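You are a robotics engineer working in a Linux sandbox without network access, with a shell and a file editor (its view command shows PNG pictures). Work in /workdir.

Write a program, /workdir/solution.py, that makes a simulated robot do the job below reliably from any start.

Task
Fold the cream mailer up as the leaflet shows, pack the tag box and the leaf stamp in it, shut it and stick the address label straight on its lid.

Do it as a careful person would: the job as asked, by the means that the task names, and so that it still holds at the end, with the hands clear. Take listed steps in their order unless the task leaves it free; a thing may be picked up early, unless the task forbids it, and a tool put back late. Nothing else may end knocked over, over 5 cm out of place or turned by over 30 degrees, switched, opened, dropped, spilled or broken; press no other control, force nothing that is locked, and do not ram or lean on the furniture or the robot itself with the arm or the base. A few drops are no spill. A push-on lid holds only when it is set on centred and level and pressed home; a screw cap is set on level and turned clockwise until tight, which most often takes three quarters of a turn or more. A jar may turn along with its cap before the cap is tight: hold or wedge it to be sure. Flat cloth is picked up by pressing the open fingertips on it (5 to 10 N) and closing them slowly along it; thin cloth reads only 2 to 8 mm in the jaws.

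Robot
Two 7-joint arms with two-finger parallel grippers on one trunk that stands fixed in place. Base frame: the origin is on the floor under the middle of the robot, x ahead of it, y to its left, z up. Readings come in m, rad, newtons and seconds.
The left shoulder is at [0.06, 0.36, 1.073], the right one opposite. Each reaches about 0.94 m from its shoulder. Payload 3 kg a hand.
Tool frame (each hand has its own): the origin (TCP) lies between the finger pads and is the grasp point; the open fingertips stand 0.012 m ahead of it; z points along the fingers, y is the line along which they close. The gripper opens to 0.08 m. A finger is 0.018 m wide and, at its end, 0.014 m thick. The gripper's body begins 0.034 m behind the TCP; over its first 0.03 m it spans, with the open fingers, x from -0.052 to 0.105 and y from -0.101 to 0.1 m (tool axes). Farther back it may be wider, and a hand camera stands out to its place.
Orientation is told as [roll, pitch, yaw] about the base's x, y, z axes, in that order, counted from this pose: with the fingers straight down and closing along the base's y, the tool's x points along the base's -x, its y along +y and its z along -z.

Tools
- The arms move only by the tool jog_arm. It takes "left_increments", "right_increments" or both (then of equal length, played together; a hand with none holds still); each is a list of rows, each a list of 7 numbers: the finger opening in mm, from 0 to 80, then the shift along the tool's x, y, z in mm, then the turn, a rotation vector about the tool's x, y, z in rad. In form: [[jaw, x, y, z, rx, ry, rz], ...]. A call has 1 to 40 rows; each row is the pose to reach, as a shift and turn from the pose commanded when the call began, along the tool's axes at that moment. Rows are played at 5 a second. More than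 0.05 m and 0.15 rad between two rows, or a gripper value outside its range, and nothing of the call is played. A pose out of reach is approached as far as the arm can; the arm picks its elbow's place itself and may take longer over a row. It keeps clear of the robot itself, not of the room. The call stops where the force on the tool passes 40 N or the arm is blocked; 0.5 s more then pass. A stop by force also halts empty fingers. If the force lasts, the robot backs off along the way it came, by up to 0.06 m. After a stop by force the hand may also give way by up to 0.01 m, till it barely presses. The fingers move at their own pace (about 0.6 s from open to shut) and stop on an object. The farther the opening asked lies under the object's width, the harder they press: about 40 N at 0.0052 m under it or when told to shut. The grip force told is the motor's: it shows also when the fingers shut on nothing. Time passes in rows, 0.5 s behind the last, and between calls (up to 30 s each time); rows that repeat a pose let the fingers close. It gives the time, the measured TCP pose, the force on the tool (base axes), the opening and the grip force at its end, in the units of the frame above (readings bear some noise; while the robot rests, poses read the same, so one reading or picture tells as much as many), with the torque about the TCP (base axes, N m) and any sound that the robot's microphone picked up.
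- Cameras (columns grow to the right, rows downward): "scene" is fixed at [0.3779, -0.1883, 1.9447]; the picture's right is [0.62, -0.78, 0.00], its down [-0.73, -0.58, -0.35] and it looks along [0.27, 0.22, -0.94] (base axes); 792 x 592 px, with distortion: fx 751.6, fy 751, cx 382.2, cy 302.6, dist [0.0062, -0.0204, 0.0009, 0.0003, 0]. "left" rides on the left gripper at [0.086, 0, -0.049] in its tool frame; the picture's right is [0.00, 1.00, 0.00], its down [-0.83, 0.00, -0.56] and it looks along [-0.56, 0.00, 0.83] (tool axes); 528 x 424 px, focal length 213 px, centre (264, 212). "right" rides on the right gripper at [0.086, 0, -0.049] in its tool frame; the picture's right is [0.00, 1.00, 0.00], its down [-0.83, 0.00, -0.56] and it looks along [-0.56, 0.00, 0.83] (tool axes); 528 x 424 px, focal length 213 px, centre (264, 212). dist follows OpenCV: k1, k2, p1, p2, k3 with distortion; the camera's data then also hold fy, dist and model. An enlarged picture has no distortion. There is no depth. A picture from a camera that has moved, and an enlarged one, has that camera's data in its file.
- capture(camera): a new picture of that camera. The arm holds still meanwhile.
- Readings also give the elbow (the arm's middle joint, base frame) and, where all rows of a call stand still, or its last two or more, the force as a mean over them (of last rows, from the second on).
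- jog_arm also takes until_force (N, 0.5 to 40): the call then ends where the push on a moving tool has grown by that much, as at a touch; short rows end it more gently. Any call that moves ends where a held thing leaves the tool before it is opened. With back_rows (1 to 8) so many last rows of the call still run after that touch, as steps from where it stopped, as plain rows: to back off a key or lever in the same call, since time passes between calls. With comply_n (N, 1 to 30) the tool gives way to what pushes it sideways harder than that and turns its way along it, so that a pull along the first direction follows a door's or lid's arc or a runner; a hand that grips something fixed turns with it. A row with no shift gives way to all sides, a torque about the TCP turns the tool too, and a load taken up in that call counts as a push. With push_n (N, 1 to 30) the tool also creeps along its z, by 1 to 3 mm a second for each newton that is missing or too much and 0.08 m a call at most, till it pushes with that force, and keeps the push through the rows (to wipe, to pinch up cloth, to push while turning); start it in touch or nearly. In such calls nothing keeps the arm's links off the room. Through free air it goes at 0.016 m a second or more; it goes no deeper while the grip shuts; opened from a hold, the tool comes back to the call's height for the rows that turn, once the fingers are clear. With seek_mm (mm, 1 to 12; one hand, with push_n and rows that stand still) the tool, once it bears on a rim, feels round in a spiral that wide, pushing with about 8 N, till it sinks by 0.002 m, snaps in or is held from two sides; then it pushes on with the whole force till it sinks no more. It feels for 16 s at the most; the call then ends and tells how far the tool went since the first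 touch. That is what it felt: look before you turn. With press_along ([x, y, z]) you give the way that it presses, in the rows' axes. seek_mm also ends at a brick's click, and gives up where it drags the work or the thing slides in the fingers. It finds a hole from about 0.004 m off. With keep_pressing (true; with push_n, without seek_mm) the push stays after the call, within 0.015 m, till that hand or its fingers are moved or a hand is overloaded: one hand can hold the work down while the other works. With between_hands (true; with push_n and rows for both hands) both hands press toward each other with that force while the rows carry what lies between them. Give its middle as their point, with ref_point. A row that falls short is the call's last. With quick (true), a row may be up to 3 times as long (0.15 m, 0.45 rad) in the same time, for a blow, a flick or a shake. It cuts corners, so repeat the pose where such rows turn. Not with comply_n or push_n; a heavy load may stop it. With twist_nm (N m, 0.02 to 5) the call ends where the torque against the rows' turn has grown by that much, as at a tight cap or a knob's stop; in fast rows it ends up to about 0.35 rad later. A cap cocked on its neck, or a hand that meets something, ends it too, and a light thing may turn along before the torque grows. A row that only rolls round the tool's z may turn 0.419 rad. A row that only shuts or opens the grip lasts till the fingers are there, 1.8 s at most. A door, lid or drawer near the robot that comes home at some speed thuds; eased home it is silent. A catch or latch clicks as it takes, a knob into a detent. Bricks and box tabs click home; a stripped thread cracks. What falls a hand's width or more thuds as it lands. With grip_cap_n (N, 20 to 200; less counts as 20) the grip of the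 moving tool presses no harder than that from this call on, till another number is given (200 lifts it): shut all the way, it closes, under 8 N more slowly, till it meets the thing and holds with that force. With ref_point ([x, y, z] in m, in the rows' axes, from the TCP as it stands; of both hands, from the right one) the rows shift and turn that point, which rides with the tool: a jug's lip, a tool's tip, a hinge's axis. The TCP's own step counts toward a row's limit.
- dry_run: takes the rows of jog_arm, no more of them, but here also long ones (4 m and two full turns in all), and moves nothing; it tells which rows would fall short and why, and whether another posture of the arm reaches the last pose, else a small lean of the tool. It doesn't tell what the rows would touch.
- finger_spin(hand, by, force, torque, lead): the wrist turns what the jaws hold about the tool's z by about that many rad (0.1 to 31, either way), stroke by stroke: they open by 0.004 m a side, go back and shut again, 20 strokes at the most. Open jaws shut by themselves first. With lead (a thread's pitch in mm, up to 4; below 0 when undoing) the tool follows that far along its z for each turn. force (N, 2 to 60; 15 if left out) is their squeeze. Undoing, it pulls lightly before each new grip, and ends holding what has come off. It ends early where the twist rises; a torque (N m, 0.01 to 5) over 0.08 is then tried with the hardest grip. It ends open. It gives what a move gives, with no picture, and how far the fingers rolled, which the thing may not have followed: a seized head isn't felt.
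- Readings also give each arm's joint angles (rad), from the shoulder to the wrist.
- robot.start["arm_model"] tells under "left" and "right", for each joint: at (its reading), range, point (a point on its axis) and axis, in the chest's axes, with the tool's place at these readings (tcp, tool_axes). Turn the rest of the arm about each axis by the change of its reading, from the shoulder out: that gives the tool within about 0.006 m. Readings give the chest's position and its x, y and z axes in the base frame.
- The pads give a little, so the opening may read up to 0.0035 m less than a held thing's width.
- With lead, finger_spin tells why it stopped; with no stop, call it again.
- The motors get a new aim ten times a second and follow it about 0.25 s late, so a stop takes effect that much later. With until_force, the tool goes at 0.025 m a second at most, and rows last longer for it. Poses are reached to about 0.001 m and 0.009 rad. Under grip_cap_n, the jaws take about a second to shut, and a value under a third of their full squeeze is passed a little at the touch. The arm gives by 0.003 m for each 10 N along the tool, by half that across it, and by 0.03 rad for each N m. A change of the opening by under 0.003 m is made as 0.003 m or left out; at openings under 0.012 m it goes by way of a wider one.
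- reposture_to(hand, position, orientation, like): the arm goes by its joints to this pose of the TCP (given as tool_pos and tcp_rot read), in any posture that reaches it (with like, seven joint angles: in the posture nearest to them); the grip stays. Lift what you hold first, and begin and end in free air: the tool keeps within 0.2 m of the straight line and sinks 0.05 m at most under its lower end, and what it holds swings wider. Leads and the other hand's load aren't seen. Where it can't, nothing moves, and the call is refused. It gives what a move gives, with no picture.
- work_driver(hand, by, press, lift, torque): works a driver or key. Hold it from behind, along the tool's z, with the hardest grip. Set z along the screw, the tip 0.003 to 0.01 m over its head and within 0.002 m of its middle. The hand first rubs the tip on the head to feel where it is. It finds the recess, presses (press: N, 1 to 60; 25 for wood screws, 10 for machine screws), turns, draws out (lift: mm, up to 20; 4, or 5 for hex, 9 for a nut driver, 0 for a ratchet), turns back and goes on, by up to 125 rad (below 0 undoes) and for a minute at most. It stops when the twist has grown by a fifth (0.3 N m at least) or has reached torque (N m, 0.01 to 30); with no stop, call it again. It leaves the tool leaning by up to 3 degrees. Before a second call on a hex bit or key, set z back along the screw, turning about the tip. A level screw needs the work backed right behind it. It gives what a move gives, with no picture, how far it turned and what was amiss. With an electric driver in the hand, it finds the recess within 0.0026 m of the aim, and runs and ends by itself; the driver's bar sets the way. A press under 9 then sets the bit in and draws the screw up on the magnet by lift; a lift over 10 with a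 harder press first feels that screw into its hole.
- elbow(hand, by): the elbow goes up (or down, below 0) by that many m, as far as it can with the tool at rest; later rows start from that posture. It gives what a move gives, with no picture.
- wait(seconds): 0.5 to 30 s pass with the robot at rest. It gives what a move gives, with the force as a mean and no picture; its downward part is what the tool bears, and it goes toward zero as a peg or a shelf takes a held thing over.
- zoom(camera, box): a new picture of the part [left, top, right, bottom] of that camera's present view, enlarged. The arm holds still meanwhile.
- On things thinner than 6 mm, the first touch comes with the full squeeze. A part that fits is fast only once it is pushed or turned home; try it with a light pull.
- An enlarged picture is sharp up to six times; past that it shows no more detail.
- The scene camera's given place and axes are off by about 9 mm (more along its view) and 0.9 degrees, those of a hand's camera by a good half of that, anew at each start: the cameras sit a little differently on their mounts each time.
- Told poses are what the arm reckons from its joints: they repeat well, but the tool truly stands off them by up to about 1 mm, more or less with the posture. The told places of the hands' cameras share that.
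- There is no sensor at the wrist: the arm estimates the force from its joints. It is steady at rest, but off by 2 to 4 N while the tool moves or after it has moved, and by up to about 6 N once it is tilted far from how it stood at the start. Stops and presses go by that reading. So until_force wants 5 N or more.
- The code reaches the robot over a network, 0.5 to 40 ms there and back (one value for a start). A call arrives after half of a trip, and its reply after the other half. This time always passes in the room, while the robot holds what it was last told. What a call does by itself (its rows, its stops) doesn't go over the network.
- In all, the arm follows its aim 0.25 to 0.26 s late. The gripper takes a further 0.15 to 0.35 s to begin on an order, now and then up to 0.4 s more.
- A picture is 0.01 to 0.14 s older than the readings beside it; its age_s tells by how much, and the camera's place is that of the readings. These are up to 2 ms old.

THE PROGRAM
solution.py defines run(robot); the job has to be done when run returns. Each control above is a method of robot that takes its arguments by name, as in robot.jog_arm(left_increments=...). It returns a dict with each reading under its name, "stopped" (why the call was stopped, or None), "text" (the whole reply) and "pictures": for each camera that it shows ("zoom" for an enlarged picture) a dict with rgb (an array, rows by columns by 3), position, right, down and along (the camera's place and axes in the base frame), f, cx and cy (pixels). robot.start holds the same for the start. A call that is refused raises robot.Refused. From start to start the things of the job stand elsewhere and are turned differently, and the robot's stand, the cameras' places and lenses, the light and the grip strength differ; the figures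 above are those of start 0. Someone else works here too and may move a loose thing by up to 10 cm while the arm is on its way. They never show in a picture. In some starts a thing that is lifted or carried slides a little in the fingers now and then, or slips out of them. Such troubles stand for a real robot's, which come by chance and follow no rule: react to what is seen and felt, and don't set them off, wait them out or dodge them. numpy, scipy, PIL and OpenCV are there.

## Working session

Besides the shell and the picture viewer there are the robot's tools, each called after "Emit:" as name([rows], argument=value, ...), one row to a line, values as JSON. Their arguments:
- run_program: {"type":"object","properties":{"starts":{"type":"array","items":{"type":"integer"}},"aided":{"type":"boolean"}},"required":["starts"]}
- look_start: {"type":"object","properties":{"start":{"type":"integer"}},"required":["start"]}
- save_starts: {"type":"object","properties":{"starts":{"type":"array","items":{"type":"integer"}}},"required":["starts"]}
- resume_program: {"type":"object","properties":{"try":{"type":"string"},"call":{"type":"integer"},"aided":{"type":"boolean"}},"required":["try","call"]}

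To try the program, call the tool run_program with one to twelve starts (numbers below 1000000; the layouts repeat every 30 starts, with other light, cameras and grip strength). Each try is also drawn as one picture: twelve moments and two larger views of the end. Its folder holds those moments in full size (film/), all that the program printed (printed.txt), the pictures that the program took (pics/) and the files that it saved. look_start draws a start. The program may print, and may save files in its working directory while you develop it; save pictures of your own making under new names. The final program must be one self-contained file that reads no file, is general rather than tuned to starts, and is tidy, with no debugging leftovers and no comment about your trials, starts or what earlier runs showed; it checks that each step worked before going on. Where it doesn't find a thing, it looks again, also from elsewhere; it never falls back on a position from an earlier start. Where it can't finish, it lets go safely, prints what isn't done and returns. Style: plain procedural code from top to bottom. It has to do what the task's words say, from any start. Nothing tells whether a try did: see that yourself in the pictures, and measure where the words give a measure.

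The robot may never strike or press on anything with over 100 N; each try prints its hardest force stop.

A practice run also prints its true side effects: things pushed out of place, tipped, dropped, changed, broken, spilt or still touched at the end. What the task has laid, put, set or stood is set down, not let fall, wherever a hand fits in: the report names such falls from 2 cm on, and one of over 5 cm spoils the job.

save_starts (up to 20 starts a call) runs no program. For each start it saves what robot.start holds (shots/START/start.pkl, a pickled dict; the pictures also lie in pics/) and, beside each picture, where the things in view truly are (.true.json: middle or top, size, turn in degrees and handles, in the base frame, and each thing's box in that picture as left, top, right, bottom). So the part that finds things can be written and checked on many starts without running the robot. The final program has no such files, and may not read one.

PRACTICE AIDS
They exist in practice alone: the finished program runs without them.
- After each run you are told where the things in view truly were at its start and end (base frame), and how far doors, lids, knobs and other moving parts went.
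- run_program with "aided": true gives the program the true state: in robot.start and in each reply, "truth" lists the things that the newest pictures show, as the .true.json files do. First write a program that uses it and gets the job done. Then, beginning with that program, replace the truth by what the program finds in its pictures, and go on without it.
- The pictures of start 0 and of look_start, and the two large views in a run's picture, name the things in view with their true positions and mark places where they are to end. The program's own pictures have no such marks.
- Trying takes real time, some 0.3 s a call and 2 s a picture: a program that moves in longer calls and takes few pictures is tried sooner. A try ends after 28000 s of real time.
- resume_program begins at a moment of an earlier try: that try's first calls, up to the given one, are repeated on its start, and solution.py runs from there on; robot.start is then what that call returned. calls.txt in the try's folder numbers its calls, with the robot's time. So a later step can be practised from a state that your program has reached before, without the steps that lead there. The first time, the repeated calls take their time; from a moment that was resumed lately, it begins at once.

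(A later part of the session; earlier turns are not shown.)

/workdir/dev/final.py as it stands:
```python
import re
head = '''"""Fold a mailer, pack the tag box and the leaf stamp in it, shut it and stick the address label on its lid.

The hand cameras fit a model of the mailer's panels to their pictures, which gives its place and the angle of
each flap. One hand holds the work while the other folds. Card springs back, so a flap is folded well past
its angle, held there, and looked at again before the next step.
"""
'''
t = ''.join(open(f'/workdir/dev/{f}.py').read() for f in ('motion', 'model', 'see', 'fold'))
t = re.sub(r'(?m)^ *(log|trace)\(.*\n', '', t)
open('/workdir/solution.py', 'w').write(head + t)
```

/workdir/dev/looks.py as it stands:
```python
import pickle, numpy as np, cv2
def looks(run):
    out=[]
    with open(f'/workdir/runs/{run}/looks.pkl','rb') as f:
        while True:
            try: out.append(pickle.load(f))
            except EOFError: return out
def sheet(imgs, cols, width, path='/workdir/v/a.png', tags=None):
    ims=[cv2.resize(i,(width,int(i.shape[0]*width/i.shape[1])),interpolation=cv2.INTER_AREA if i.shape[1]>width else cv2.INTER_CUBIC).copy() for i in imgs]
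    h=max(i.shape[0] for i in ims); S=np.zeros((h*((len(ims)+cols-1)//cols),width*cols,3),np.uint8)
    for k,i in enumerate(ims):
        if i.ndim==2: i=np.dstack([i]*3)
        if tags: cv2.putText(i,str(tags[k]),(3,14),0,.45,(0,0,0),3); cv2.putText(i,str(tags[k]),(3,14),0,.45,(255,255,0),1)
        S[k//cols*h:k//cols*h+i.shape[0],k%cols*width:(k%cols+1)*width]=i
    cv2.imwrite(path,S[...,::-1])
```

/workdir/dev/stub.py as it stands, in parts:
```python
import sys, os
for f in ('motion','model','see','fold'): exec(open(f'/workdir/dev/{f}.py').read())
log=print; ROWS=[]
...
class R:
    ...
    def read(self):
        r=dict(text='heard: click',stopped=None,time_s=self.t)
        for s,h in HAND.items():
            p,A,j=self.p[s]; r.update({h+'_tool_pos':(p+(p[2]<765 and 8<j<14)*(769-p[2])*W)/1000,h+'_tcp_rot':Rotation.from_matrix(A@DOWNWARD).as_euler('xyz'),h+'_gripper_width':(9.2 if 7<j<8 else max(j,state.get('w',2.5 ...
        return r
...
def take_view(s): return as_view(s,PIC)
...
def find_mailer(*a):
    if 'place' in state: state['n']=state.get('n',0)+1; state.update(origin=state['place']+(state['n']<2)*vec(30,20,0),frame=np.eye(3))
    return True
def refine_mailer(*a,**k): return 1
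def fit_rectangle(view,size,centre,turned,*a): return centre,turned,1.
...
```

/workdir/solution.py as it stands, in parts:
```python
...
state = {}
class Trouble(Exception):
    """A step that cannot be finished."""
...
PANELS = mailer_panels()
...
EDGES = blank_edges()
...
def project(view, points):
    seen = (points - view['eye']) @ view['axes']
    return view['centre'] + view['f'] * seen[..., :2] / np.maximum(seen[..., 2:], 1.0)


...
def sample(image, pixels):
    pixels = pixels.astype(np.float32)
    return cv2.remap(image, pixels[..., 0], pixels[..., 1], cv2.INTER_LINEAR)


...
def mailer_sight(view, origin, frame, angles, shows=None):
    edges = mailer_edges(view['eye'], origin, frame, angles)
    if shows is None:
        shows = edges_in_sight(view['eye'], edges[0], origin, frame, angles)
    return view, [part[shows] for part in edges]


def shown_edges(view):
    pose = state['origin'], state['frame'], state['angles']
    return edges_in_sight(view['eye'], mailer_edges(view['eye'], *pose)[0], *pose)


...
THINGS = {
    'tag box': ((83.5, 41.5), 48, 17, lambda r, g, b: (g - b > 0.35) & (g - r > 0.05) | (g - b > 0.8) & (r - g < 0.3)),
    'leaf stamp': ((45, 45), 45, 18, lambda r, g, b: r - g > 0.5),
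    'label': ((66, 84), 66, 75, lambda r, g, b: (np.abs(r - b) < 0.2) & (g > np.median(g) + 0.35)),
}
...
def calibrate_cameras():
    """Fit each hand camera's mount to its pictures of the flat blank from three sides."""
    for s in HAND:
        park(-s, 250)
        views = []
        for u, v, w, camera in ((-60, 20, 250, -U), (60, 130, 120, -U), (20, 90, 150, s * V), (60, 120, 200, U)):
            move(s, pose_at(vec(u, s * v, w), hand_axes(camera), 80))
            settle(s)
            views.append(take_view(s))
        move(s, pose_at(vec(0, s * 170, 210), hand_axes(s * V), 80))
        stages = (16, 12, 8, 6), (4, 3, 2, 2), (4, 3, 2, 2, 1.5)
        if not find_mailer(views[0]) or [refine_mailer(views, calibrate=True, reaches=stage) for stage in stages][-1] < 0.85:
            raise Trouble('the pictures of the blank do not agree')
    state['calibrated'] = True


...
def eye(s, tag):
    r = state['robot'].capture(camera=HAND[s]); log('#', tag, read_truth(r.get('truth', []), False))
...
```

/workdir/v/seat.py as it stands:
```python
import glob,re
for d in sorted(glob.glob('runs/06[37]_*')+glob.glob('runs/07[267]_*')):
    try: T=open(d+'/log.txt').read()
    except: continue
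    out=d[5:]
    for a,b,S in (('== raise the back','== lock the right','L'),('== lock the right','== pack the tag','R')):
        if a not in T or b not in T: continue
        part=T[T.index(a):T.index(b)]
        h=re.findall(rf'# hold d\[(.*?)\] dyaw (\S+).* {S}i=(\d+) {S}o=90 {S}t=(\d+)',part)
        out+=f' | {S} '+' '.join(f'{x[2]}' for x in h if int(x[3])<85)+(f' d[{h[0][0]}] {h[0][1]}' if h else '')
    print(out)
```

```bash
cd /workdir; grep -E "VISION FAIL|!! TROUBLE|laid|MOVED" runs/077_*/log.txt | cut -c1-200; python3 v/seat.py | grep 077; python3 v/seat2.py; grep -h "ear shade" runs/077_*/log.txt | awk '{printf "%s ", $3}'; echo; cat runs/077_*/printed.txt | grep -i "afresh\|Stopped" | head
```

```text
runs/077_start456/log.txt:look#29 r share 0.86 ('front ear', -1)=101 err[ 0.6 -0.2  0. ] true -12 VISION FAIL
runs/077_start456/log.txt:look#31 l share 0.80 ('front ear', 1)=97 err[-0.2 -0.7 -0.4] true -12 VISION FAIL
runs/077_start456/log.txt:laid [  0.8 -18.3  62.3] -0.2 1.0
runs/077_start457/log.txt:look#32 r share 0.80 ('front ear', -1)=100 err[-0.6  0.1 -0.3] true -13 VISION FAIL
runs/077_start457/log.txt:look#34 l share 0.81 ('front ear', 1)=99 err[ 1.8 -0.   0.3] true -13 VISION FAIL
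runs/077_start457/log.txt:laid [  3.7 -20.1  62. ] 1.2 1.0
runs/077_start459/log.txt:look#33 r share 0.80 ('front ear', -1)=103 err[-0.1  1.   0.3] true -13 VISION FAIL
runs/077_start459/log.txt:look#35 l share 0.83 ('front ear', 1)=97 err[-0.8  0.5 -0. ] true -13 VISION FAIL
runs/077_start459/log.txt:laid [ -1.5 -16.1  63. ] -0.6 0.98
runs/077_start462/log.txt:look#35 r share 0.88 ('front ear', -1)=99 err[-0.5  1.2 -0. ] true -11 VISION FAIL
runs/077_start462/log.txt:look#37 l share 0.88 ('front ear', 1)=102 err[0.5 0.3 0. ] true -11 VISION FAIL
runs/077_start462/log.txt:laid [  0.4 -18.5  62.3] 0.8 0.99
runs/077_start463/log.txt:look#31 r share 0.88 ('front ear', -1)=100 err[0.6 1.7 0. ] true -9 VISION FAIL
runs/077_start463/log.txt:look#33 l share 0.89 ('front ear', 1)=101 err[ 1.7 -0.2  0.2] true -9 VISION FAIL
runs/077_start463/log.txt:laid [  0.7 -18.5  61.9] 0.2 0.99
runs/077_start466/log.txt:look#29 r share 0.81 ('front ear', -1)=101 err[-0.9 -0.4  0. ] true -13 VISION FAIL
runs/077_start466/log.txt:look#31 l share 0.80 ('front ear', 1)=91 err[-0.4  0.5 -0.4] true -13 VISION FAIL
runs/077_start466/log.txt:laid [  0.6 -13.7  63.7] -0.0 0.99
runs/077_start467/log.txt:look#36 r share 0.88 ('front ear', -1)=99 err[-1.6  0.2  0.3] true -10 VISION FAIL
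runs/077_start467/log.txt:look#38 l share 0.82 ('front ear', 1)=99 err[1.4 1.  0.5] true -10 VISION FAIL
runs/077_start467/log.txt:laid [  3.4 -17.9  61.6] 0.4 0.99
runs/077_start471/log.txt:look#29 r share 0.80 ('front ear', -1)=101 err[ 0.7  1.6 -0.1] true -13 VISION FAIL
runs/077_start471/log.txt:look#31 l share 0.82 ('front ear', 1)=102 err[ 0.4 -0.9 -0.1] true -13 VISION FAIL
runs/077_start471/log.txt:laid [ -0.2 -18.1  62.4] 0.4 0.99
runs/077_start473/log.txt:look#36 r share 0.84 ('front ear', -1)=99 err[-0.7 -0.2 -0. ] true -12 VISION FAIL
runs/077_start473/log.txt:look#38 l share 0.82 ('front ear', 1)=102 err[ 0.6 -1.9  0.2] true -12 VISION FAIL
runs/077_start473/log.txt:laid [  4.1 -22.2  61.7] 0.4 0.98
runs/077_start474/log.txt:look#28 r share 0.81 ('front ear', -1)=100 err[0.3 2.  0.1] true -13 VISION FAIL
runs/077_start474/log.txt:look#30 l share 0.81 ('front ear', 1)=98 err[0.3 0.  0. ] true -13 VISION FAIL
runs/077_start474/log.txt:laid [  0.2 -17.5  62.1] 1.1 1.0
runs/077_start479/log.txt:look#35 r share 0.77 ('front ear', -1)=95 err[-1.1  0.5 -0.1] true -13 VISION FAIL
runs/077_start479/log.txt:look#37 l share 0.85 ('front ear', 1)=99 err[ 0.7 -0.6  0.2] true -13 VISION FAIL
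runs/077_start479/log.txt:laid [  1.7 -19.2  61.1] -0.0 0.99
runs/077_start480/log.txt:look#30 r share 0.82 ('front ear', -1)=99 err[ 1.8  1.4 -0.4] true -13 VISION FAIL
runs/077_start480/log.txt:look#32 l share 0.82 ('front ear', 1)=99 err[ 0.9 -0.3  0.2] true -13 VISION FAIL
runs/077_start480/log.txt:laid [ -1.4 -21.4  61.4] 0.2 0.96
077_start456 | L 109 107 d[0.1 1. ] -0.7 | R 108 106 116 106 d[ 1.  -0.9] -0.4
077_start457 | L  d[-1.   0.9] -1.4 | R 107 107 d[ 1.3 -0.9] -0.3
077_start459 | L 109 106 98 d[-0.7  2.5] -1.2 | R 108 106 d[ 0.1 -0.5] 0.1
077_start462 | L 108 107 112 108 d[-2.5  2.1] -0.7 | R 106 107 108 107 108 105 109 106 d[ 0.7 -1.5] -0.1
077_start463 | L 109 107 d[-2.4  1.4] -0.7 | R 108 105 112 107 109 107 d[ 0.8 -0.8] 0.1
077_start466 | L 108 108 d[-0.3  1. ] -0.5 | R 106 107 d[ 2. -0.] -0.6
077_start467 | L  d[-1. -0.] -1.2 | R 109 106 d[ 2.9 -0.2] 0.3
077_start471 | L 108 108 d[-1.5  1.3] -0.2 | R 107 107 d[-0.2 -2.2] -0.4
077_start473 | L 109 106 d[-2.   2.5] -1.7 | R 109 106 109 107 d[ 2.  -1.4] -0.4
077_start474 | L  d[-1.1  0.5] -0.6 | R 108 106 d[ 0.5 -1.1] -0.1
077_start479 | L 109 106 d[-0.7  0.6] -0.0 | R 108 106 d[2.3 0.3] -0.3
077_start480 | L 109 108 d[-1.9  0.5] -0.8 | R 119 106 d[-1.4 -1.1] 0.5
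side 1
  guiding 9.4 click 0 n 42 e_out,Fu,F_out,Fz,j [ 0.4 -8.9  2.1 33.4 10.8] sd [0.5 2.4 1.8 1.3 0.5]
  guiding 9.4 click 1 n 9 e_out,Fu,F_out,Fz,j [ 0.6 -6.3  2.  26.2 10.1] sd [0.5 2.8 1.8 4.4 0.4]
  guiding 9.0 click 0 n 7 e_out,Fu,F_out,Fz,j [ -0.1 -12.1   1.7  34.    9.4] sd [0.3 1.8 2.4 1.7 0.6]
  guiding 9.0 click 1 n 28 e_out,Fu,F_out,Fz,j [-0.2 -8.3  1.2 30.5 10.1] sd [0.6 2.3 2.  2.3 0.4]
  guiding 9.7 click 1 n 12 e_out,Fu,F_out,Fz,j [-0.2 -9.2  0.4 29.7 10.4] sd [0.4 1.9 1.4 2.3 0.5]
  clicks at open jaw 1
  later presses F_out -3 0 n 10 clicks 9.0 j of misses [9.]
  later presses F_out 0 3 n 26 clicks 23.0 j of misses [ 9.  10.2  9. ]
  later presses F_out 3 6 n 11 clicks 8.0 j of misses [10.4  8.9  9. ]
  later presses F_out 6 9 n 1 clicks 1.0 j of misses []
side -1
  guiding 9.4 click 0 n 56 e_out,Fu,F_out,Fz,j [-1.  -8.   9.3 32.6 11.1] sd [1.1 2.  3.1 1.2 1.1]
  guiding 9.4 click 1 n 3 e_out,Fu,F_out,Fz,j [-1.7 -8.   6.7 31.3 10.9] sd [1.1 0.8 2.1 1.9 0.1]
  guiding 9.0 click 0 n 15 e_out,Fu,F_out,Fz,j [-1.5 -9.1  8.3 33.9 10.4] sd [0.9 1.5 2.8 1.9 1.1]
  guiding 9.0 click 1 n 39 e_out,Fu,F_out,Fz,j [-1.6 -8.3  8.  30.9 10.7] sd [1.  1.8 2.8 1.3 0.6]
  guiding 9.7 click 0 n 7 e_out,Fu,F_out,Fz,j [-1.8 -9.4  9.3 34.3 11.3] sd [1.1 1.  2.8 1.3 0.3]
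  guiding 9.7 click 1 n 6 e_out,Fu,F_out,Fz,j [-1.9 -7.8  4.5 30.8 11. ] sd [1.1 1.3 3.7 2.3 0.5]
  clicks at open jaw 2
  later presses F_out -3 0 n 1 clicks 1.0 j of misses []
  later presses F_out 0 3 n 2 clicks 2.0 j of misses []
  later presses F_out 3 6 n 13 clicks 8.0 j of misses [13.2 10.8  8.9 10.8  9. ]
  later presses F_out 6 9 n 24 clicks 18.0 j of misses [11.  11.6 10.9 11.4 11.   8.9]
  later presses F_out 9 30 n 36 clicks 19.0 j of misses [ 8.6 10.6 10.4 11.  11.  11.2 11.  10.9 10.9 10.5 11.6 10.9 11.4 11.  11.1 10.6 11. ]
-0.06 -0.51 -0.19 -0.52 -0.08 -0.58 -0.19 -0.55 -0.08 -0.48 -0.2 -0.57 -0.07 -0.51 -0.16 -0.54 -0.08 -0.57 -0.19 -0.54 -0.08 -0.6 -0.18 -0.61 -0.08 -0.6 -0.19 -0.6 -0.06 -0.57 -0.19 -0.59 -0.08 -0.58 -0.18 -0.55 -0.06 -0.5 -0.2 -0.6 -0.09 -0.6 -0.21 -0.59 -0.08 -0.59 -0.11 -0.52 
```

```bash
cd /workdir; awk '/== lock the right/,/== pack the tag/' runs/077_start471/log.txt | cut -c1-220 | tail -60
```

```text
== lock the right side
  t509 L[-10 112 262] j79.9
look#35 l share 0.86  err[-0.6  1.8  0.1] 
  t512 L[-59  85 120] j42.0
  t514 L[-59  61  52] j42.0
  t515 L[-59  61  52] j2.9
  t516 L[-58  61  52] e[ 0.5 -0.1  4.3] F[-2  0 16] j2.9
  t520 R[ -30 -150  160] j69.8 (lF[ 0  0 14])
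look#36 r share 0.92  err[0.1 0.2 0.4] 
  t522 R[  -7 -179   46] j69.8 (lF[-1 -1 15])
  t524 R[  -7 -179   46] j2.6 (lF[-1  0 15])
  t528 R[ -6 -91 114] F[ 1 -2 -4] j2.6 (lF[-1  1 16])
# hold d[ 0.8 -1.2] dyaw -0.1 z3 tilt 1 F=90 Lfe=90 Li=90 Lo=90 Lt=89 Rbe=91 Rfe=89 Ri=18 Ro=84 Rt=-2
  t534 R[ -6 -90 114] j59.8 (lF[-1 -1 12])
  t535 R[  -7 -134  147] j69.8 (lF[-2  1 12])
  t537 R[  -6 -227   95] j69.8 (lF[-1  1 14])
  t540 R[ -6 -88  76] j69.6 (lF[-1  1 12])
  t542 R[ -6 -79  48] j35.0 (lF[-1  1 14])
  t545 R[ -7 -88  40] e[-1.3  2.7  2.6] F[-1  7  3] j17.5 (lF[-1 -1 15])
  t546 R[ -7 -89  37] e[-0.6  1.9  4.7] F[-1  4  6] j16.3 (lF[ 0 -2 13])
  t548 R[ -6 -90  35] e[-0.3  0.4  2.6] F[-1  0  5] j12.5 (lF[ 0 -2 12])
  t548 R[ -6 -91  34] e[-0.3 -0.1  2.2] F[-1 -1  4] j11.5 (lF[-1 -2 13])
  t551 R[ -6 -91  31] e[ 0.5 -0.4  9.2] F[-5 -7 18] j11.0 (lF[ 0 -1 12])
   give 1.1
  t552 R[ -5 -90  31] e[ 0.6  0.8 12.1] F[-6 -6 23] j11.3 (lF[ 0 -1 12])
   give 2.1
  t553 R[ -5 -91  30] e[ 0.8  1.6 13.9] F[-4 -6 28] j12.0 (lF[ 1 -1 11])
   give 3.0
  t555 R[ -5 -91  30] e[ 0.9  2.5 16.3] F[-6 -5 30] j12.0 (lF[ 0 -1 12])
   give 3.0
  t556 R[ -5 -91  30] e[ 1.   2.6 17.9] F[-7 -7 34] j12.0 (lF[ 0 -1 12])
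   give 3.0
# hold d[-0.2 -2.2] dyaw -0.4 z0 tilt 0 F=90 Lbe=90 Lfe=90 Li=90 Lo=90 Lt=89 Rbe=90 Rfe=90 Ri=107 Ro=90 Rt=70
  t561 R[ -5 -91  31] e[ 1.4  2.5 18.8] j13.0 (lF[ 0  0 13])
  t562 R[ -4 -89  30] e[ 1.8  3.9 17.9] ea1.2 F[-5 -3 31] j13.0 (lF[ 1  0 12])
   give 3.0
  t563 R[ -4 -89  30] e[ 1.9  4.  19.2] ea1.3 F[-6 -4 33] j13.0 (lF[ 1  0 12])
   give 3.0
# hold d[-0.2 -1.2] dyaw -0.1 z0 tilt 0 F=90 Lbe=90 Lfe=90 Li=90 Lo=90 Lt=89 Rbe=90 Rfe=90 Ri=107 Ro=90 Rt=70
  t568 R[ -7 -90  32] j16.3 (lF[-1  0 14])
  t569 R[ -7 -91  32] j9.4 (lF[-1  0 14])
  t570 R[ -7 -91  32] j9.4 (lF[-1  0 14])
  t574 R[ -6 -90  28] e[ 0.1  3.7 17.3] F[-7 -5 31] j10.8 (lF[ 1  1 12]) heard: click, click
   give 3.0
  t575 R[ -6 -90  28] e[ 0.2  3.7 18.6] F[-9 -5 35] j11.0 (lF[ 1  0 11])
   give 3.0
# hold d[-0.2 -1.2] dyaw -0.4 z0 tilt 0 F=90 Lbe=90 Lfe=90 Li=90 Lo=90 Lt=89 Rbe=90 Rfe=90 Ri=91 Ro=90 Rt=90
  t579 R[ -5 -91  28] e[ 0.7  3.3 18.7] j12.5 (lF[ 0  1 11])
  t581 R[ -5 -89  28] e[ 0.8  4.5 18.3] F[-6 -2 31] j12.5 (lF[ 1  1 10])
   give 3.0
# hold d[ 0.9 -0.2] dyaw -0.1 z0 tilt 0 F=90 Lbe=90 Lfe=90 Li=90 Lo=90 Lt=89 Rbe=90 Rfe=90 Ri=91 Ro=90 Rt=90
  t585 R[ -7 -91 147] j60.2 (lF[-1  1 15])
  t588 R[ -50 -330  190] j70.1 (lF[ 0  1 12])
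  t589 L[-59  61  51] j2.9
  t590 L[-64  -2  51] j2.9
  t592 L[-60  61  51] j27.8
  t592 L[-58  90 104] j27.8
  t595 L[-50 270 212] j60.0
== pack the tag box
```

```bash
cd /workdir; cp dev/fold.py dev/fold_077.py; python3 dev/final.py; python3 -m py_compile solution.py; wc solution.py; awk 'length>120{print NR": "length": "$0}' solution.py | cut -c1-170; python3 -m pyflakes solution.py 2>&1 | head; grep -n "log(\|trace(\|open(\|truth\|print(" solution.py
```

```text
 1429  8532 63471 solution.py
92: 125:     """Poses five a second that lead from the present aim through the given ones; a half turn goes by the hand's own side."""
101: 123:             rows.append((last[0] + k * (pose[0] - last[0]), last[1] @ Rotation.from_rotvec(k * spin).as_matrix(), pose[2]))
137: 124:     """A hand that fell short aims at where it is, and after a stop both do; one that was holding the work presses again."""
139: 123:     state['aim'] = wanted | {s: (*measured(s)[:2], wanted[s][2]) for s in (HAND if state['reading']['stopped'] else moved)}
291: 124:     wing = [(120.5, 82.6), (226.5, 82.6), (219, 111), (208.5, 132.4), (170, 132.4), (147.7, 119.8), (133, 107), (124.5, 94)]
297: 125:         panels['outer', s] = 'base', (0, s * 93), s * V, [(-60.6, s * 93), (-60.6, s * 152), (60.6, s * 152), (60.6, s * 93)]
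298: 124:         panels['top', s] = ('outer', s), (0, s * 152), s * V, [(-56, s * 152), (-56, s * 159), (56, s * 159), (56, s * 152)]
377: 121:         shows &= (owner == number) | (part <= 0) | (part > 1) | (panel_at(near + part[:, None] * (far - near)) != number)
411: 123:     return dict(view, eye=position + axes @ mount[:3], axes=axes @ Rotation.from_rotvec(np.radians(mount[3:])).as_matrix())
441: 126:     strength = np.where(signs == 0, np.hypot(across[..., 0], across[..., 1]), signs * (across[..., 0] + 0.7 * across[..., 1]))
489: 130:             change = np.linalg.solve(slopes.T * trust @ slopes + np.eye(len(spread)), slopes.T @ (trust * gaps) - values / spread)
514: 127:     known = ~np.isin(EDGES[2], [number for number, name in enumerate(PANELS) if name in without or PANELS[name][0] in without])
516: 128:     sights = [mailer_sight(view, state['origin'], state['frame'], state['angles'], shown_edges(view) & known) for view in views]
522: 122:         points, tangents, signs = mailer_sight(view, state['origin'], state['frame'], {**state['angles'], name: angle})[1]
529: 131:     """Fit the mailer's place and bent creases to one hand's views, and if asked its camera's mount; return the share that fits."""
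553: 121:     """Fit the mailer and the named flaps after each of several searches, keep the best fit and return how good it is."""
566: 124:     share, best = max(fits, key=lambda fit: fit[0] - min(0.08, 0.006 * np.linalg.norm(fit[1]['origin'] - before['origin'])))
854: 125:         if not find_mailer(views[0]) or [refine_mailer(views, calibrate=True, reaches=stage) for stage in stages][-1] < 0.85:
906: 122:         lift_edge(s, hinge, out, length, axes, floor - 0.15 * attempt, squeeze + 0.5 * attempt, feel + attempt, top, hold)
963: 122:     move(1, *map(over, (130, 110, 90, 75)), shifted(over(75), state['frame'] @ (20 * out + 30 * W)), speed=80, loose=True)
993: 128:     ear, base = sample(state['view']['colour'], project(state['view'], state['origin'] + spots @ state['frame'].T)).mean((1, 2))
1045: 128:     """Guide a rolled wall's tabs over the slots between the fingers and press it down with the palm; return whether they click.
1316: 128:     """Pinch the right corner of the label where it overhangs the feeder, and peel it off; return that corner's u on the lid."""
1353: 127:         centre, askew, share = fit_rectangle(take_view(1), THINGS['label'][0], guess, 0.0, 1, 15, 20, state['frame'] @ hanging)
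python3.13: No module named pyflakes
392:    colour = np.log(picture['rgb'].astype(np.float32) + 12)
1394:            print(f'Starting a step afresh: {trouble}.')
1428:        print(f'Stopped: {trouble}. Not done:', '; '.join(step[0] for step in steps))
```

View /workdir/runs/077_start480/film.png

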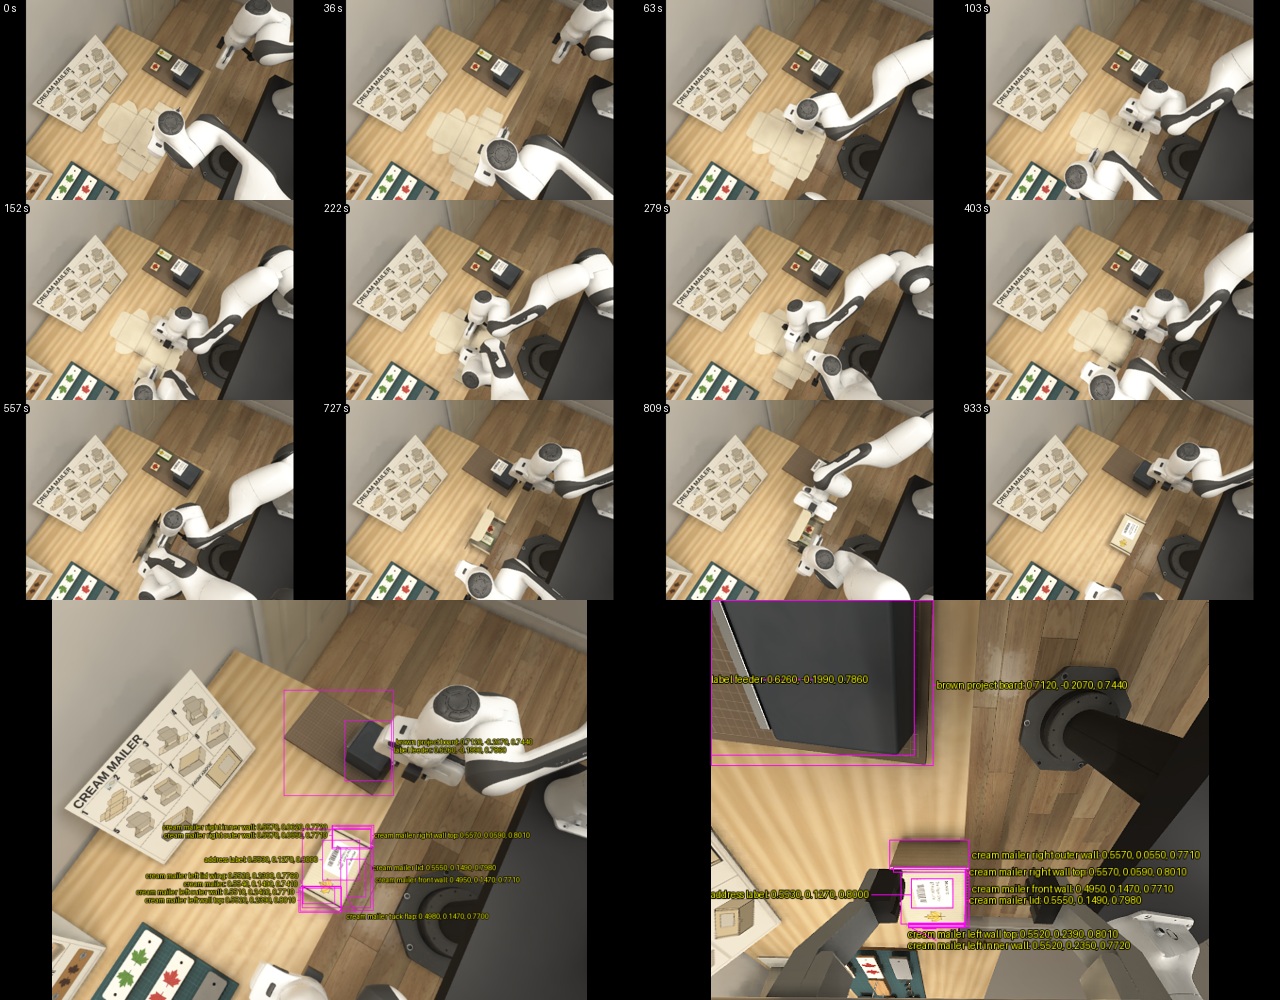

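```bash
cd /workdir; python3 - <<'E'
def sub(f,a,b):
    t=open(f'dev/{f}.py').read(); assert t.count(a)==1,(f,a,t.count(a)); open(f'dev/{f}.py','w').write(t.replace(a,b))
sub('see',"""    strength = np.where(signs == 0, np.hypot(across[..., 0], across[..., 1]), signs * (across[..., 0] + 0.7 * across[..., 1]))
""","""    brightness, hue = across[..., 0], across[..., 1]
    strength = np.where(signs == 0, np.hypot(brightness, hue), signs * (brightness + 0.7 * hue))
""")
sub('see',"""            change = np.linalg.solve(slopes.T * trust @ slopes + np.eye(len(spread)), slopes.T @ (trust * gaps) - values / spread)
""","""            stiffness = slopes.T * trust @ slopes + np.eye(len(spread))
            change = np.linalg.solve(stiffness, slopes.T @ (trust * gaps) - values / spread)
""")
sub('see',"""    known = ~np.isin(EDGES[2], [number for number, name in enumerate(PANELS) if name in without or PANELS[name][0] in without])
    known &= np.arange(len(known)) % max(1, round(step / 1.5)) == 0
    sights = [mailer_sight(view, state['origin'], state['frame'], state['angles'], shown_edges(view) & known) for view in views]
""","""    doubtful = [number for number, name in enumerate(PANELS) if name in without or PANELS[name][0] in without]
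    known = ~np.isin(EDGES[2], doubtful) & (np.arange(len(EDGES[2])) % max(1, round(step / 1.5)) == 0)
    pose = state['origin'], state['frame'], state['angles']
    sights = [mailer_sight(view, *pose, shown_edges(view) & known) for view in views]
""")
sub('see',"Fit the mailer's place and bent creases to one hand's views, and if asked its camera's mount; return the share that fits.","Fit the mailer's place, bent creases and, if asked, the camera's mount to a hand's views; return the share that fits.")
sub('fold',"""    ear, base = sample(state['view']['colour'], project(state['view'], state['origin'] + spots @ state['frame'].T)).mean((1, 2))
""","""    pixels = project(state['view'], state['origin'] + spots @ state['frame'].T)
    ear, base = sample(state['view']['colour'], pixels).mean((1, 2))
""")
sub('fold',"Guide a rolled wall's tabs over the slots between the fingers and press it down with the palm; return whether they click.","Guide a rolled wall over the slots between the fingers, press it down with the palm; return whether its tabs click.")
sub('fold',"Pinch the right corner of the label where it overhangs the feeder, and peel it off; return that corner's u on the lid.","Pinch the label's right corner where it overhangs the feeder and peel it off; return that corner's u on the lid.")
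sub('fold',"""        centre, askew, share = fit_rectangle(take_view(1), THINGS['label'][0], guess, 0.0, 1, 15, 20, state['frame'] @ hanging)
""","""        plane = state['frame'] @ hanging
        centre, askew, share = fit_rectangle(take_view(1), THINGS['label'][0], guess, 0.0, 1, 15, 20, plane)
""")
sub('fold',"""        stages = (16, 12, 8, 6), (4, 3, 2, 2), (4, 3, 2, 2, 1.5)
        if not find_mailer(views[0]) or [refine_mailer(views, calibrate=True, reaches=stage) for stage in stages][-1] < 0.85:
            raise Trouble('the pictures of the blank do not agree')
""","""        if not find_mailer(views[0]):
            raise Trouble('the blank is not where it was')
        for reaches in (16, 12, 8, 6), (4, 3, 2, 2), (4, 3, 2, 2, 1.5):
            share = refine_mailer(views, calibrate=True, reaches=reaches)
        if share < 0.85:
            raise Trouble('the pictures of the blank do not agree')
""")
E
python3 dev/stub.py | tail -2; python3 dev/final.py; python3 -m py_compile solution.py; awk 'length>125{print NR": "length}' solution.py; cat dev/reg.py; cat v/vcheck.py | head -30
```

```text
ok
361 2b67011f832d2705a1e28dc4aec3dcaa
532: 127
exec(open('dev/tv.py').read())
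import sys, copy, glob
state['calibrated']=True
shift=float(sys.argv[1]); runs=sys.argv[2:]
_f=fit_mailer
def fit_mailer(*a,**k):
    state['share']=_f(*a,**k); return state['share']
rng=np.random.default_rng(0); rows=[]
for run in runs:
    L=looks(run)
    for k,l in enumerate(L):
        if l['kind']!='look' or (shift and k%3): continue
        state.update(copy.deepcopy(l['belief'])); 
        if shift:
            a=rng.uniform(0,6.3); state['origin']=state['origin']+rng.uniform(18,shift)*vec(np.cos(a),np.sin(a),0)
        take_view=lambda s: as_view(s,l['picture'])
        t0=time.time()
        try: look(l['s'],*l['names'],**{n:l[n] for n in ('low','high') if l.get(n) is not None},**(l.get('limits') or {})); bad=''
        except Trouble: bad='TROUBLE'
        e=err(l); da=[round(state['angles'][n]-l['angles'].get(n,np.nan),1) for n in l['names']]
        rows.append((state['share'],np.abs(e).max(),time.time()-t0))
        if shift and np.abs(e).max()>3.5 or not shift and (bad or state['share']<.76 or np.abs(e).max()>3.2 or any(abs(x)>4.5 for x in da)): print(run,k,l['s'],l['names'],f"{state['share']:.2f}",e,da,bad,flush=True)
r=np.array(rows); print(len(r),'share pct',np.percentile(r[:,0],[0,5,25,50]).round(2).tolist(),'err',np.percentile(r[:,1],[50,90,100]),'time',r[:,2].mean().round(2),r[:,2].max().round(2))
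import sys; sys.path.insert(0,'/workdir/dev')
from looks import looks
for f in ('motion','model','see'): exec(open(f'/workdir/dev/{f}.py').read())
L=looks('063_start121')
state.update(load=None,locked=set(),calibrated=True)
for k in (18,30,44,50):
    l=L[k]; state.update({a:(dict(b) if isinstance(b,dict) else b) for a,b in l['belief'].items()})
    sh=fit_mailer(as_view(l['s'],l['picture']),[(15,1.5,6,1.6)],l['names'] if l['kind']=='look' else ())
    print(round(sh,4),np.round(state['origin'],3))
```

```bash
cd /workdir; python3 v/vcheck.py; git stash list 2>/dev/null | head -1; cp dev/see.py /tmp/see_new.py; python3 - <<'E'
import subprocess
src=open('/workdir/v/vcheck.py').read().replace("for f in ('motion','model','see')","for f in ('motion','model','see_067')")
exec(src)
E
sed -i "s/\"\"\"Fit the mailer's place, bent creases and, if asked, the camera's mount to a hand's views; return the share that fits.\"\"\"/\"\"\"Fit the mailer's place, bent creases and, if asked, the camera's mount to views; return the share that fits.\"\"\"/" dev/see.py; python3 dev/final.py; python3 -m py_compile solution.py; awk 'length>125{print NR": "length}' solution.py; cp solution.py v/solution_078.py; md5sum solution.py
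```

```text
0.9692 [535.214 230.136 740.   ]
0.9545 [526.569 233.581 740.   ]
0.8277 [525.901 152.139 740.   ]
0.9231 [523.026 153.038 740.   ]
0.9692 [535.214 230.136 740.   ]
0.9545 [526.569 233.581 740.   ]
0.8277 [525.901 152.139 740.   ]
0.9231 [523.026 153.038 740.   ]
73fe083ecd683df74950fbc3efa019e9  solution.py
```

Emit:
run_program(starts=[481,483,485,488,490,494,498,500,502,505,506,508])

```text
start 481: the program ran to its end; ended at 983 s after 517 calls; force stops 0; side effects: none; picture: runs/078_start481/film.png
truly, at the start (base frame, m): cream mailer middle [0.6, 0.258, 0.741], turned -109.0 degrees; tag box middle [0.619, -0.143, 0.757], turned 2.0 degrees; cream mailer inside top [0.604, 0.257, 0.743], turned -109.0 degrees; leaf stamp middle [0.622, -0.243, 0.758], turned -84.0 degrees; address label middle [0.751, -0.189, 0.824], turned -88.0 degrees; cream mailer back wall middle [0.684, 0.228, 0.741], turned to -0.0 degrees (shut 90.0, open 0.0); cream mailer right outer wall middle [0.559, 0.142, 0.741], turned to -0.0 degrees (shut 90.0, open 0.0); cream mailer front wall middle [0.517, 0.287, 0.741], turned to 0.0 degrees (shut 90.0, open 0.0); cream mailer right back ear middle [0.644, 0.12, 0.741], turned to 0.0 degrees (shut 90.0, open 0.0); cream mailer left outer wall middle [0.641, 0.374, 0.741], turned to -0.0 degrees (shut 90.0, open 0.0); cream mailer right wall top middle [0.548, 0.111, 0.741], turned to 0.0 degrees (shut 90.0, open 0.0); cream mailer right front ear middle [0.479, 0.178, 0.741], turned to -0.0 degrees (shut 90.0, open 0.0); cream mailer left back ear middle [0.721, 0.338, 0.741], turned to 0.0 degrees (shut 90.0, open 0.0); cream mailer lid middle [0.766, 0.2, 0.741], turned to -0.0 degrees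 (shut 90.0, open 0.0); cream mailer left front ear middle [0.557, 0.397, 0.741], turned to -0.0 degrees (shut 90.0, open 0.0); cream mailer right inner wall middle [0.537, 0.081, 0.741], turned to 0.0 degrees (shut 90.0, open 0.0)
truly, at the end (base frame, m): cream mailer middle [0.52, 0.153, 0.741], turned -89.0 degrees; address label middle [0.522, 0.133, 0.8], turned -87.0 degrees; cream mailer right wall top middle [0.521, 0.062, 0.801], turned to 86.4 degrees (shut 90.0, open 0.0); cream mailer left wall top middle [0.518, 0.243, 0.801], turned to 87.6 degrees (shut 90.0, open 0.0); cream mailer right outer wall middle [0.521, 0.059, 0.771], turned to 89.5 degrees (shut 90.0, open 0.0); cream mailer left outer wall middle [0.518, 0.246, 0.771], turned to 89.5 degrees (shut 90.0, open 0.0); cream mailer right inner wall middle [0.521, 0.066, 0.772], turned to 92.9 degrees (shut 90.0, open 0.0); cream mailer left inner wall middle [0.518, 0.239, 0.772], turned to 91.7 degrees (shut 90.0, open 0.0); cream mailer left lid wing middle [0.518, 0.233, 0.776], turned to 94.1 degrees (shut 90.0, open 0.0); cream mailer lid middle [0.52, 0.153, 0.798], turned to 91.5 degrees (shut 90.0, open 0.0); felt pad middle [0.627, 0.613, 0.764], turned -90.0 degrees; cream mailer front wall middle [0.46, 0.151, 0.771], turned to 89.4 degrees (shut 90.0, open 0.0); cream mailer tuck flap middle [0.463, 0.151, 0.77], turned to 88.0 degrees (shut 90.0, open 0.0); brown project board middle [0.716, -0.19, 0.744], turned -88.0 degrees; cream mailer back wall middle [0.578, 0.154, 0.771], turned to 90.8 degrees (shut 90.0, open 0.0); label feeder middle [0.801, -0.187, 0.786], turned -88.0 degrees
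truly, parts that move: cream mailer back wall turns from 90 (shut) to 0 (open) degrees: -0 at the start, -0 to 91.3 on the way, 90.8 at the end; cream mailer right outer wall turns from 90 (shut) to 0 (open) degrees: -0 at the start, -0.1 to 90.6 on the way, 89.5 at the end; cream mailer front wall turns from 90 (shut) to 0 (open) degrees: 0 at the start, -0.5 to 147.1 on the way, 89.4 at the end; cream mailer right back ear turns from 90 (shut) to 0 (open) degrees: 0 at the start, -0.1 to 153.4 on the way, 89.5 at the end; cream mailer left outer wall turns from 90 (shut) to 0 (open) degrees: -0 at the start, -0.1 to 90.5 on the way, 89.5 at the end; cream mailer right wall top turns from 90 (shut) to 0 (open) degrees: 0 at the start, -2.2 to 89.5 on the way, 86.4 at the end; cream mailer right front ear turns from 90 (shut) to 0 (open) degrees: -0 at the start, -28.5 to 154.1 on the way, 89.5 at the end; cream mailer left back ear turns from 90 (shut) to 0 (open) degrees: 0 at the start, 0 to 154.6 on the way, 89.5 at the end

start 483: the program ran to its end; ended at 1036 s after 548 calls; force stops 4, the hardest at 43 N; side effects: none; picture: runs/078_start483/film.png
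truly, at the start (base frame, m): cream mailer middle [0.48, 0.143, 0.741], turned -106.0 degrees; tag box middle [0.489, -0.227, 0.757], turned -6.0 degrees; cream mailer inside top [0.484, 0.142, 0.743], turned -106.0 degrees; leaf stamp middle [0.479, -0.326, 0.758], turned -92.0 degrees; address label middle [0.614, -0.289, 0.824], turned -96.0 degrees; cream mailer left lid wing middle [0.679, 0.194, 0.741], turned to 0.0 degrees (shut 90.0, open 0.0); cream mailer lid middle [0.649, 0.095, 0.741], turned to -0.0 degrees (shut 90.0, open 0.0); cream mailer tuck flap middle [0.729, 0.072, 0.741], turned to -0.0 degrees (shut 90.0, open 0.0); cream mailer left back ear middle [0.596, 0.231, 0.741], turned to 0.0 degrees (shut 90.0, open 0.0); cream mailer back wall middle [0.566, 0.119, 0.741], turned to -0.0 degrees (shut 90.0, open 0.0); label feeder middle [0.664, -0.294, 0.786], turned -96.0 degrees; mailer leaflet middle [0.909, 0.075, 0.873], turned -93.0 degrees; cream mailer right lid wing middle [0.621, -0.005, 0.741], turned to 0.0 degrees (shut 90.0, open 0.0); brown project board middle [0.578, -0.286, 0.744], turned -96.0 degrees; cream mailer left outer wall middle [0.514, 0.262, 0.741], turned to -0.0 degrees (shut 90.0, open 0.0); cream mailer left wall top middle [0.524, 0.293, 0.741], turned to 0.0 degrees (shut 90.0, open 0.0)
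truly, at the end (base frame, m): address label middle [0.528, 0.11, 0.801], turned -89.0 degrees; felt pad middle [0.527, 0.513, 0.764], turned -90.0 degrees; cream mailer right wall top middle [0.526, 0.042, 0.801], turned to 86.6 degrees (shut 90.0, open 0.0); cream mailer left wall top middle [0.524, 0.223, 0.801], turned to 86.9 degrees (shut 90.0, open 0.0); cream mailer right outer wall middle [0.527, 0.039, 0.771], turned to 89.5 degrees (shut 90.0, open 0.0); cream mailer left outer wall middle [0.524, 0.226, 0.771], turned to 89.5 degrees (shut 90.0, open 0.0); cream mailer right inner wall middle [0.526, 0.046, 0.772], turned to 92.7 degrees (shut 90.0, open 0.0); cream mailer right lid wing middle [0.527, 0.051, 0.776], turned to 91.9 degrees (shut 90.0, open 0.0); cream mailer left inner wall middle [0.524, 0.219, 0.772], turned to 92.3 degrees (shut 90.0, open 0.0); cream mailer left lid wing middle [0.525, 0.214, 0.776], turned to 91.3 degrees (shut 90.0, open 0.0); red leaf blotter middle [0.625, 0.513, 0.764], turned -90.0 degrees; brown project board middle [0.579, -0.286, 0.744], turned -96.0 degrees; label feeder middle [0.664, -0.294, 0.786], turned -96.0 degrees; cream mailer lid middle [0.526, 0.132, 0.798], turned to 91.5 degrees (shut 90.0, open 0.0); wing nut middle [0.53, 0.642, 0.758], turned 0.0 degrees; cream mailer front wall middle [0.466, 0.132, 0.771], turned to 89.4 degrees (shut 90.0, open 0.0)
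truly, parts that move: cream mailer left lid wing turns from 90 (shut) to 0 (open) degrees: 0 at the start, 0 to 157.7 on the way, 91.3 at the end; cream mailer lid turns from 90 (shut) to 0 (open) degrees: -0 at the start, -3 to 91.5 on the way, 91.5 at the end; cream mailer tuck flap turns from 90 (shut) to 0 (open) degrees: -0 at the start, -0 to 120.1 on the way, 88 at the end; cream mailer left back ear turns from 90 (shut) to 0 (open) degrees: 0 at the start, 0 to 153.8 on the way, 89.5 at the end; cream mailer back wall turns from 90 (shut) to 0 (open) degrees: -0 at the start, -0 to 91.3 on the way, 90.8 at the end; cream mailer right lid wing turns from 90 (shut) to 0 (open) degrees: 0 at the start, -0.9 to 157.5 on the way, 91.9 at the end; cream mailer left outer wall turns from 90 (shut) to 0 (open) degrees: -0 at the start, -0.1 to 90.5 on the way, 89.5 at the end; cream mailer left wall top turns from 90 (shut) to 0 (open) degrees: 0 at the start, -2.5 to 90.3 on the way, 86.9 at the end

start 485: the program ran to its end; ended at 943 s after 492 calls; force stops 2, the hardest at 40 N; side effects: none; picture: runs/078_start485/film.png
truly, at the start (base frame, m): cream mailer middle [0.521, 0.138, 0.741], turned -85.0 degrees; tag box middle [0.514, -0.244, 0.757], turned -1.0 degrees; cream mailer inside top [0.525, 0.138, 0.743], turned -85.0 degrees; leaf stamp middle [0.511, -0.343, 0.758], turned -87.0 degrees; address label middle [0.643, -0.297, 0.824], turned -91.0 degrees; cream mailer lid middle [0.696, 0.153, 0.741], turned to -0.0 degrees (shut 90.0, open 0.0); cream mailer back wall middle [0.609, 0.145, 0.741], turned to -0.0 degrees (shut 90.0, open 0.0); cream mailer left lid wing middle [0.689, 0.256, 0.741], turned to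 0.0 degrees (shut 90.0, open 0.0); cream mailer tuck flap middle [0.779, 0.159, 0.741], turned to -0.0 degrees (shut 90.0, open 0.0); cream mailer right lid wing middle [0.706, 0.049, 0.741], turned to 0.0 degrees (shut 90.0, open 0.0); cream mailer left back ear middle [0.599, 0.261, 0.741], turned to 0.0 degrees (shut 90.0, open 0.0); cream mailer right back ear middle [0.617, 0.03, 0.741], turned to 0.0 degrees (shut 90.0, open 0.0); label feeder middle [0.693, -0.298, 0.786], turned -91.0 degrees; brown project board middle [0.607, -0.296, 0.744], turned -91.0 degrees; cream mailer left outer wall middle [0.511, 0.261, 0.741], turned to -0.0 degrees (shut 90.0, open 0.0); cream mailer right outer wall middle [0.531, 0.016, 0.741], turned to -0.0 degrees (shut 90.0, open 0.0)
truly, at the end (base frame, m): address label middle [0.523, 0.116, 0.8], turned -88.0 degrees; cream mailer right wall top middle [0.521, 0.045, 0.801], turned to 86.3 degrees (shut 90.0, open 0.0); cream mailer left wall top middle [0.518, 0.226, 0.801], turned to 87.3 degrees (shut 90.0, open 0.0); felt pad middle [0.577, 0.513, 0.764], turned -90.0 degrees; cream mailer right outer wall middle [0.521, 0.042, 0.771], turned to 89.5 degrees (shut 90.0, open 0.0); cream mailer left outer wall middle [0.518, 0.229, 0.771], turned to 89.5 degrees (shut 90.0, open 0.0); cream mailer right inner wall middle [0.521, 0.049, 0.772], turned to 93.0 degrees (shut 90.0, open 0.0); cream mailer right lid wing middle [0.521, 0.054, 0.776], turned to 90.7 degrees (shut 90.0, open 0.0); cream mailer left inner wall middle [0.518, 0.222, 0.772], turned to 92.0 degrees (shut 90.0, open 0.0); cream mailer left lid wing middle [0.519, 0.217, 0.776], turned to 92.2 degrees (shut 90.0, open 0.0); brown project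 board middle [0.607, -0.296, 0.744], turned -91.0 degrees; red leaf blotter middle [0.675, 0.513, 0.764], turned -90.0 degrees; cream mailer lid middle [0.52, 0.136, 0.798], turned to 91.5 degrees (shut 90.0, open 0.0); cream mailer front wall middle [0.46, 0.135, 0.771], turned to 89.4 degrees (shut 90.0, open 0.0); label feeder middle [0.693, -0.298, 0.786], turned -91.0 degrees; cream mailer tuck flap middle [0.463, 0.135, 0.77], turned to 88.0 degrees (shut 90.0, open 0.0)
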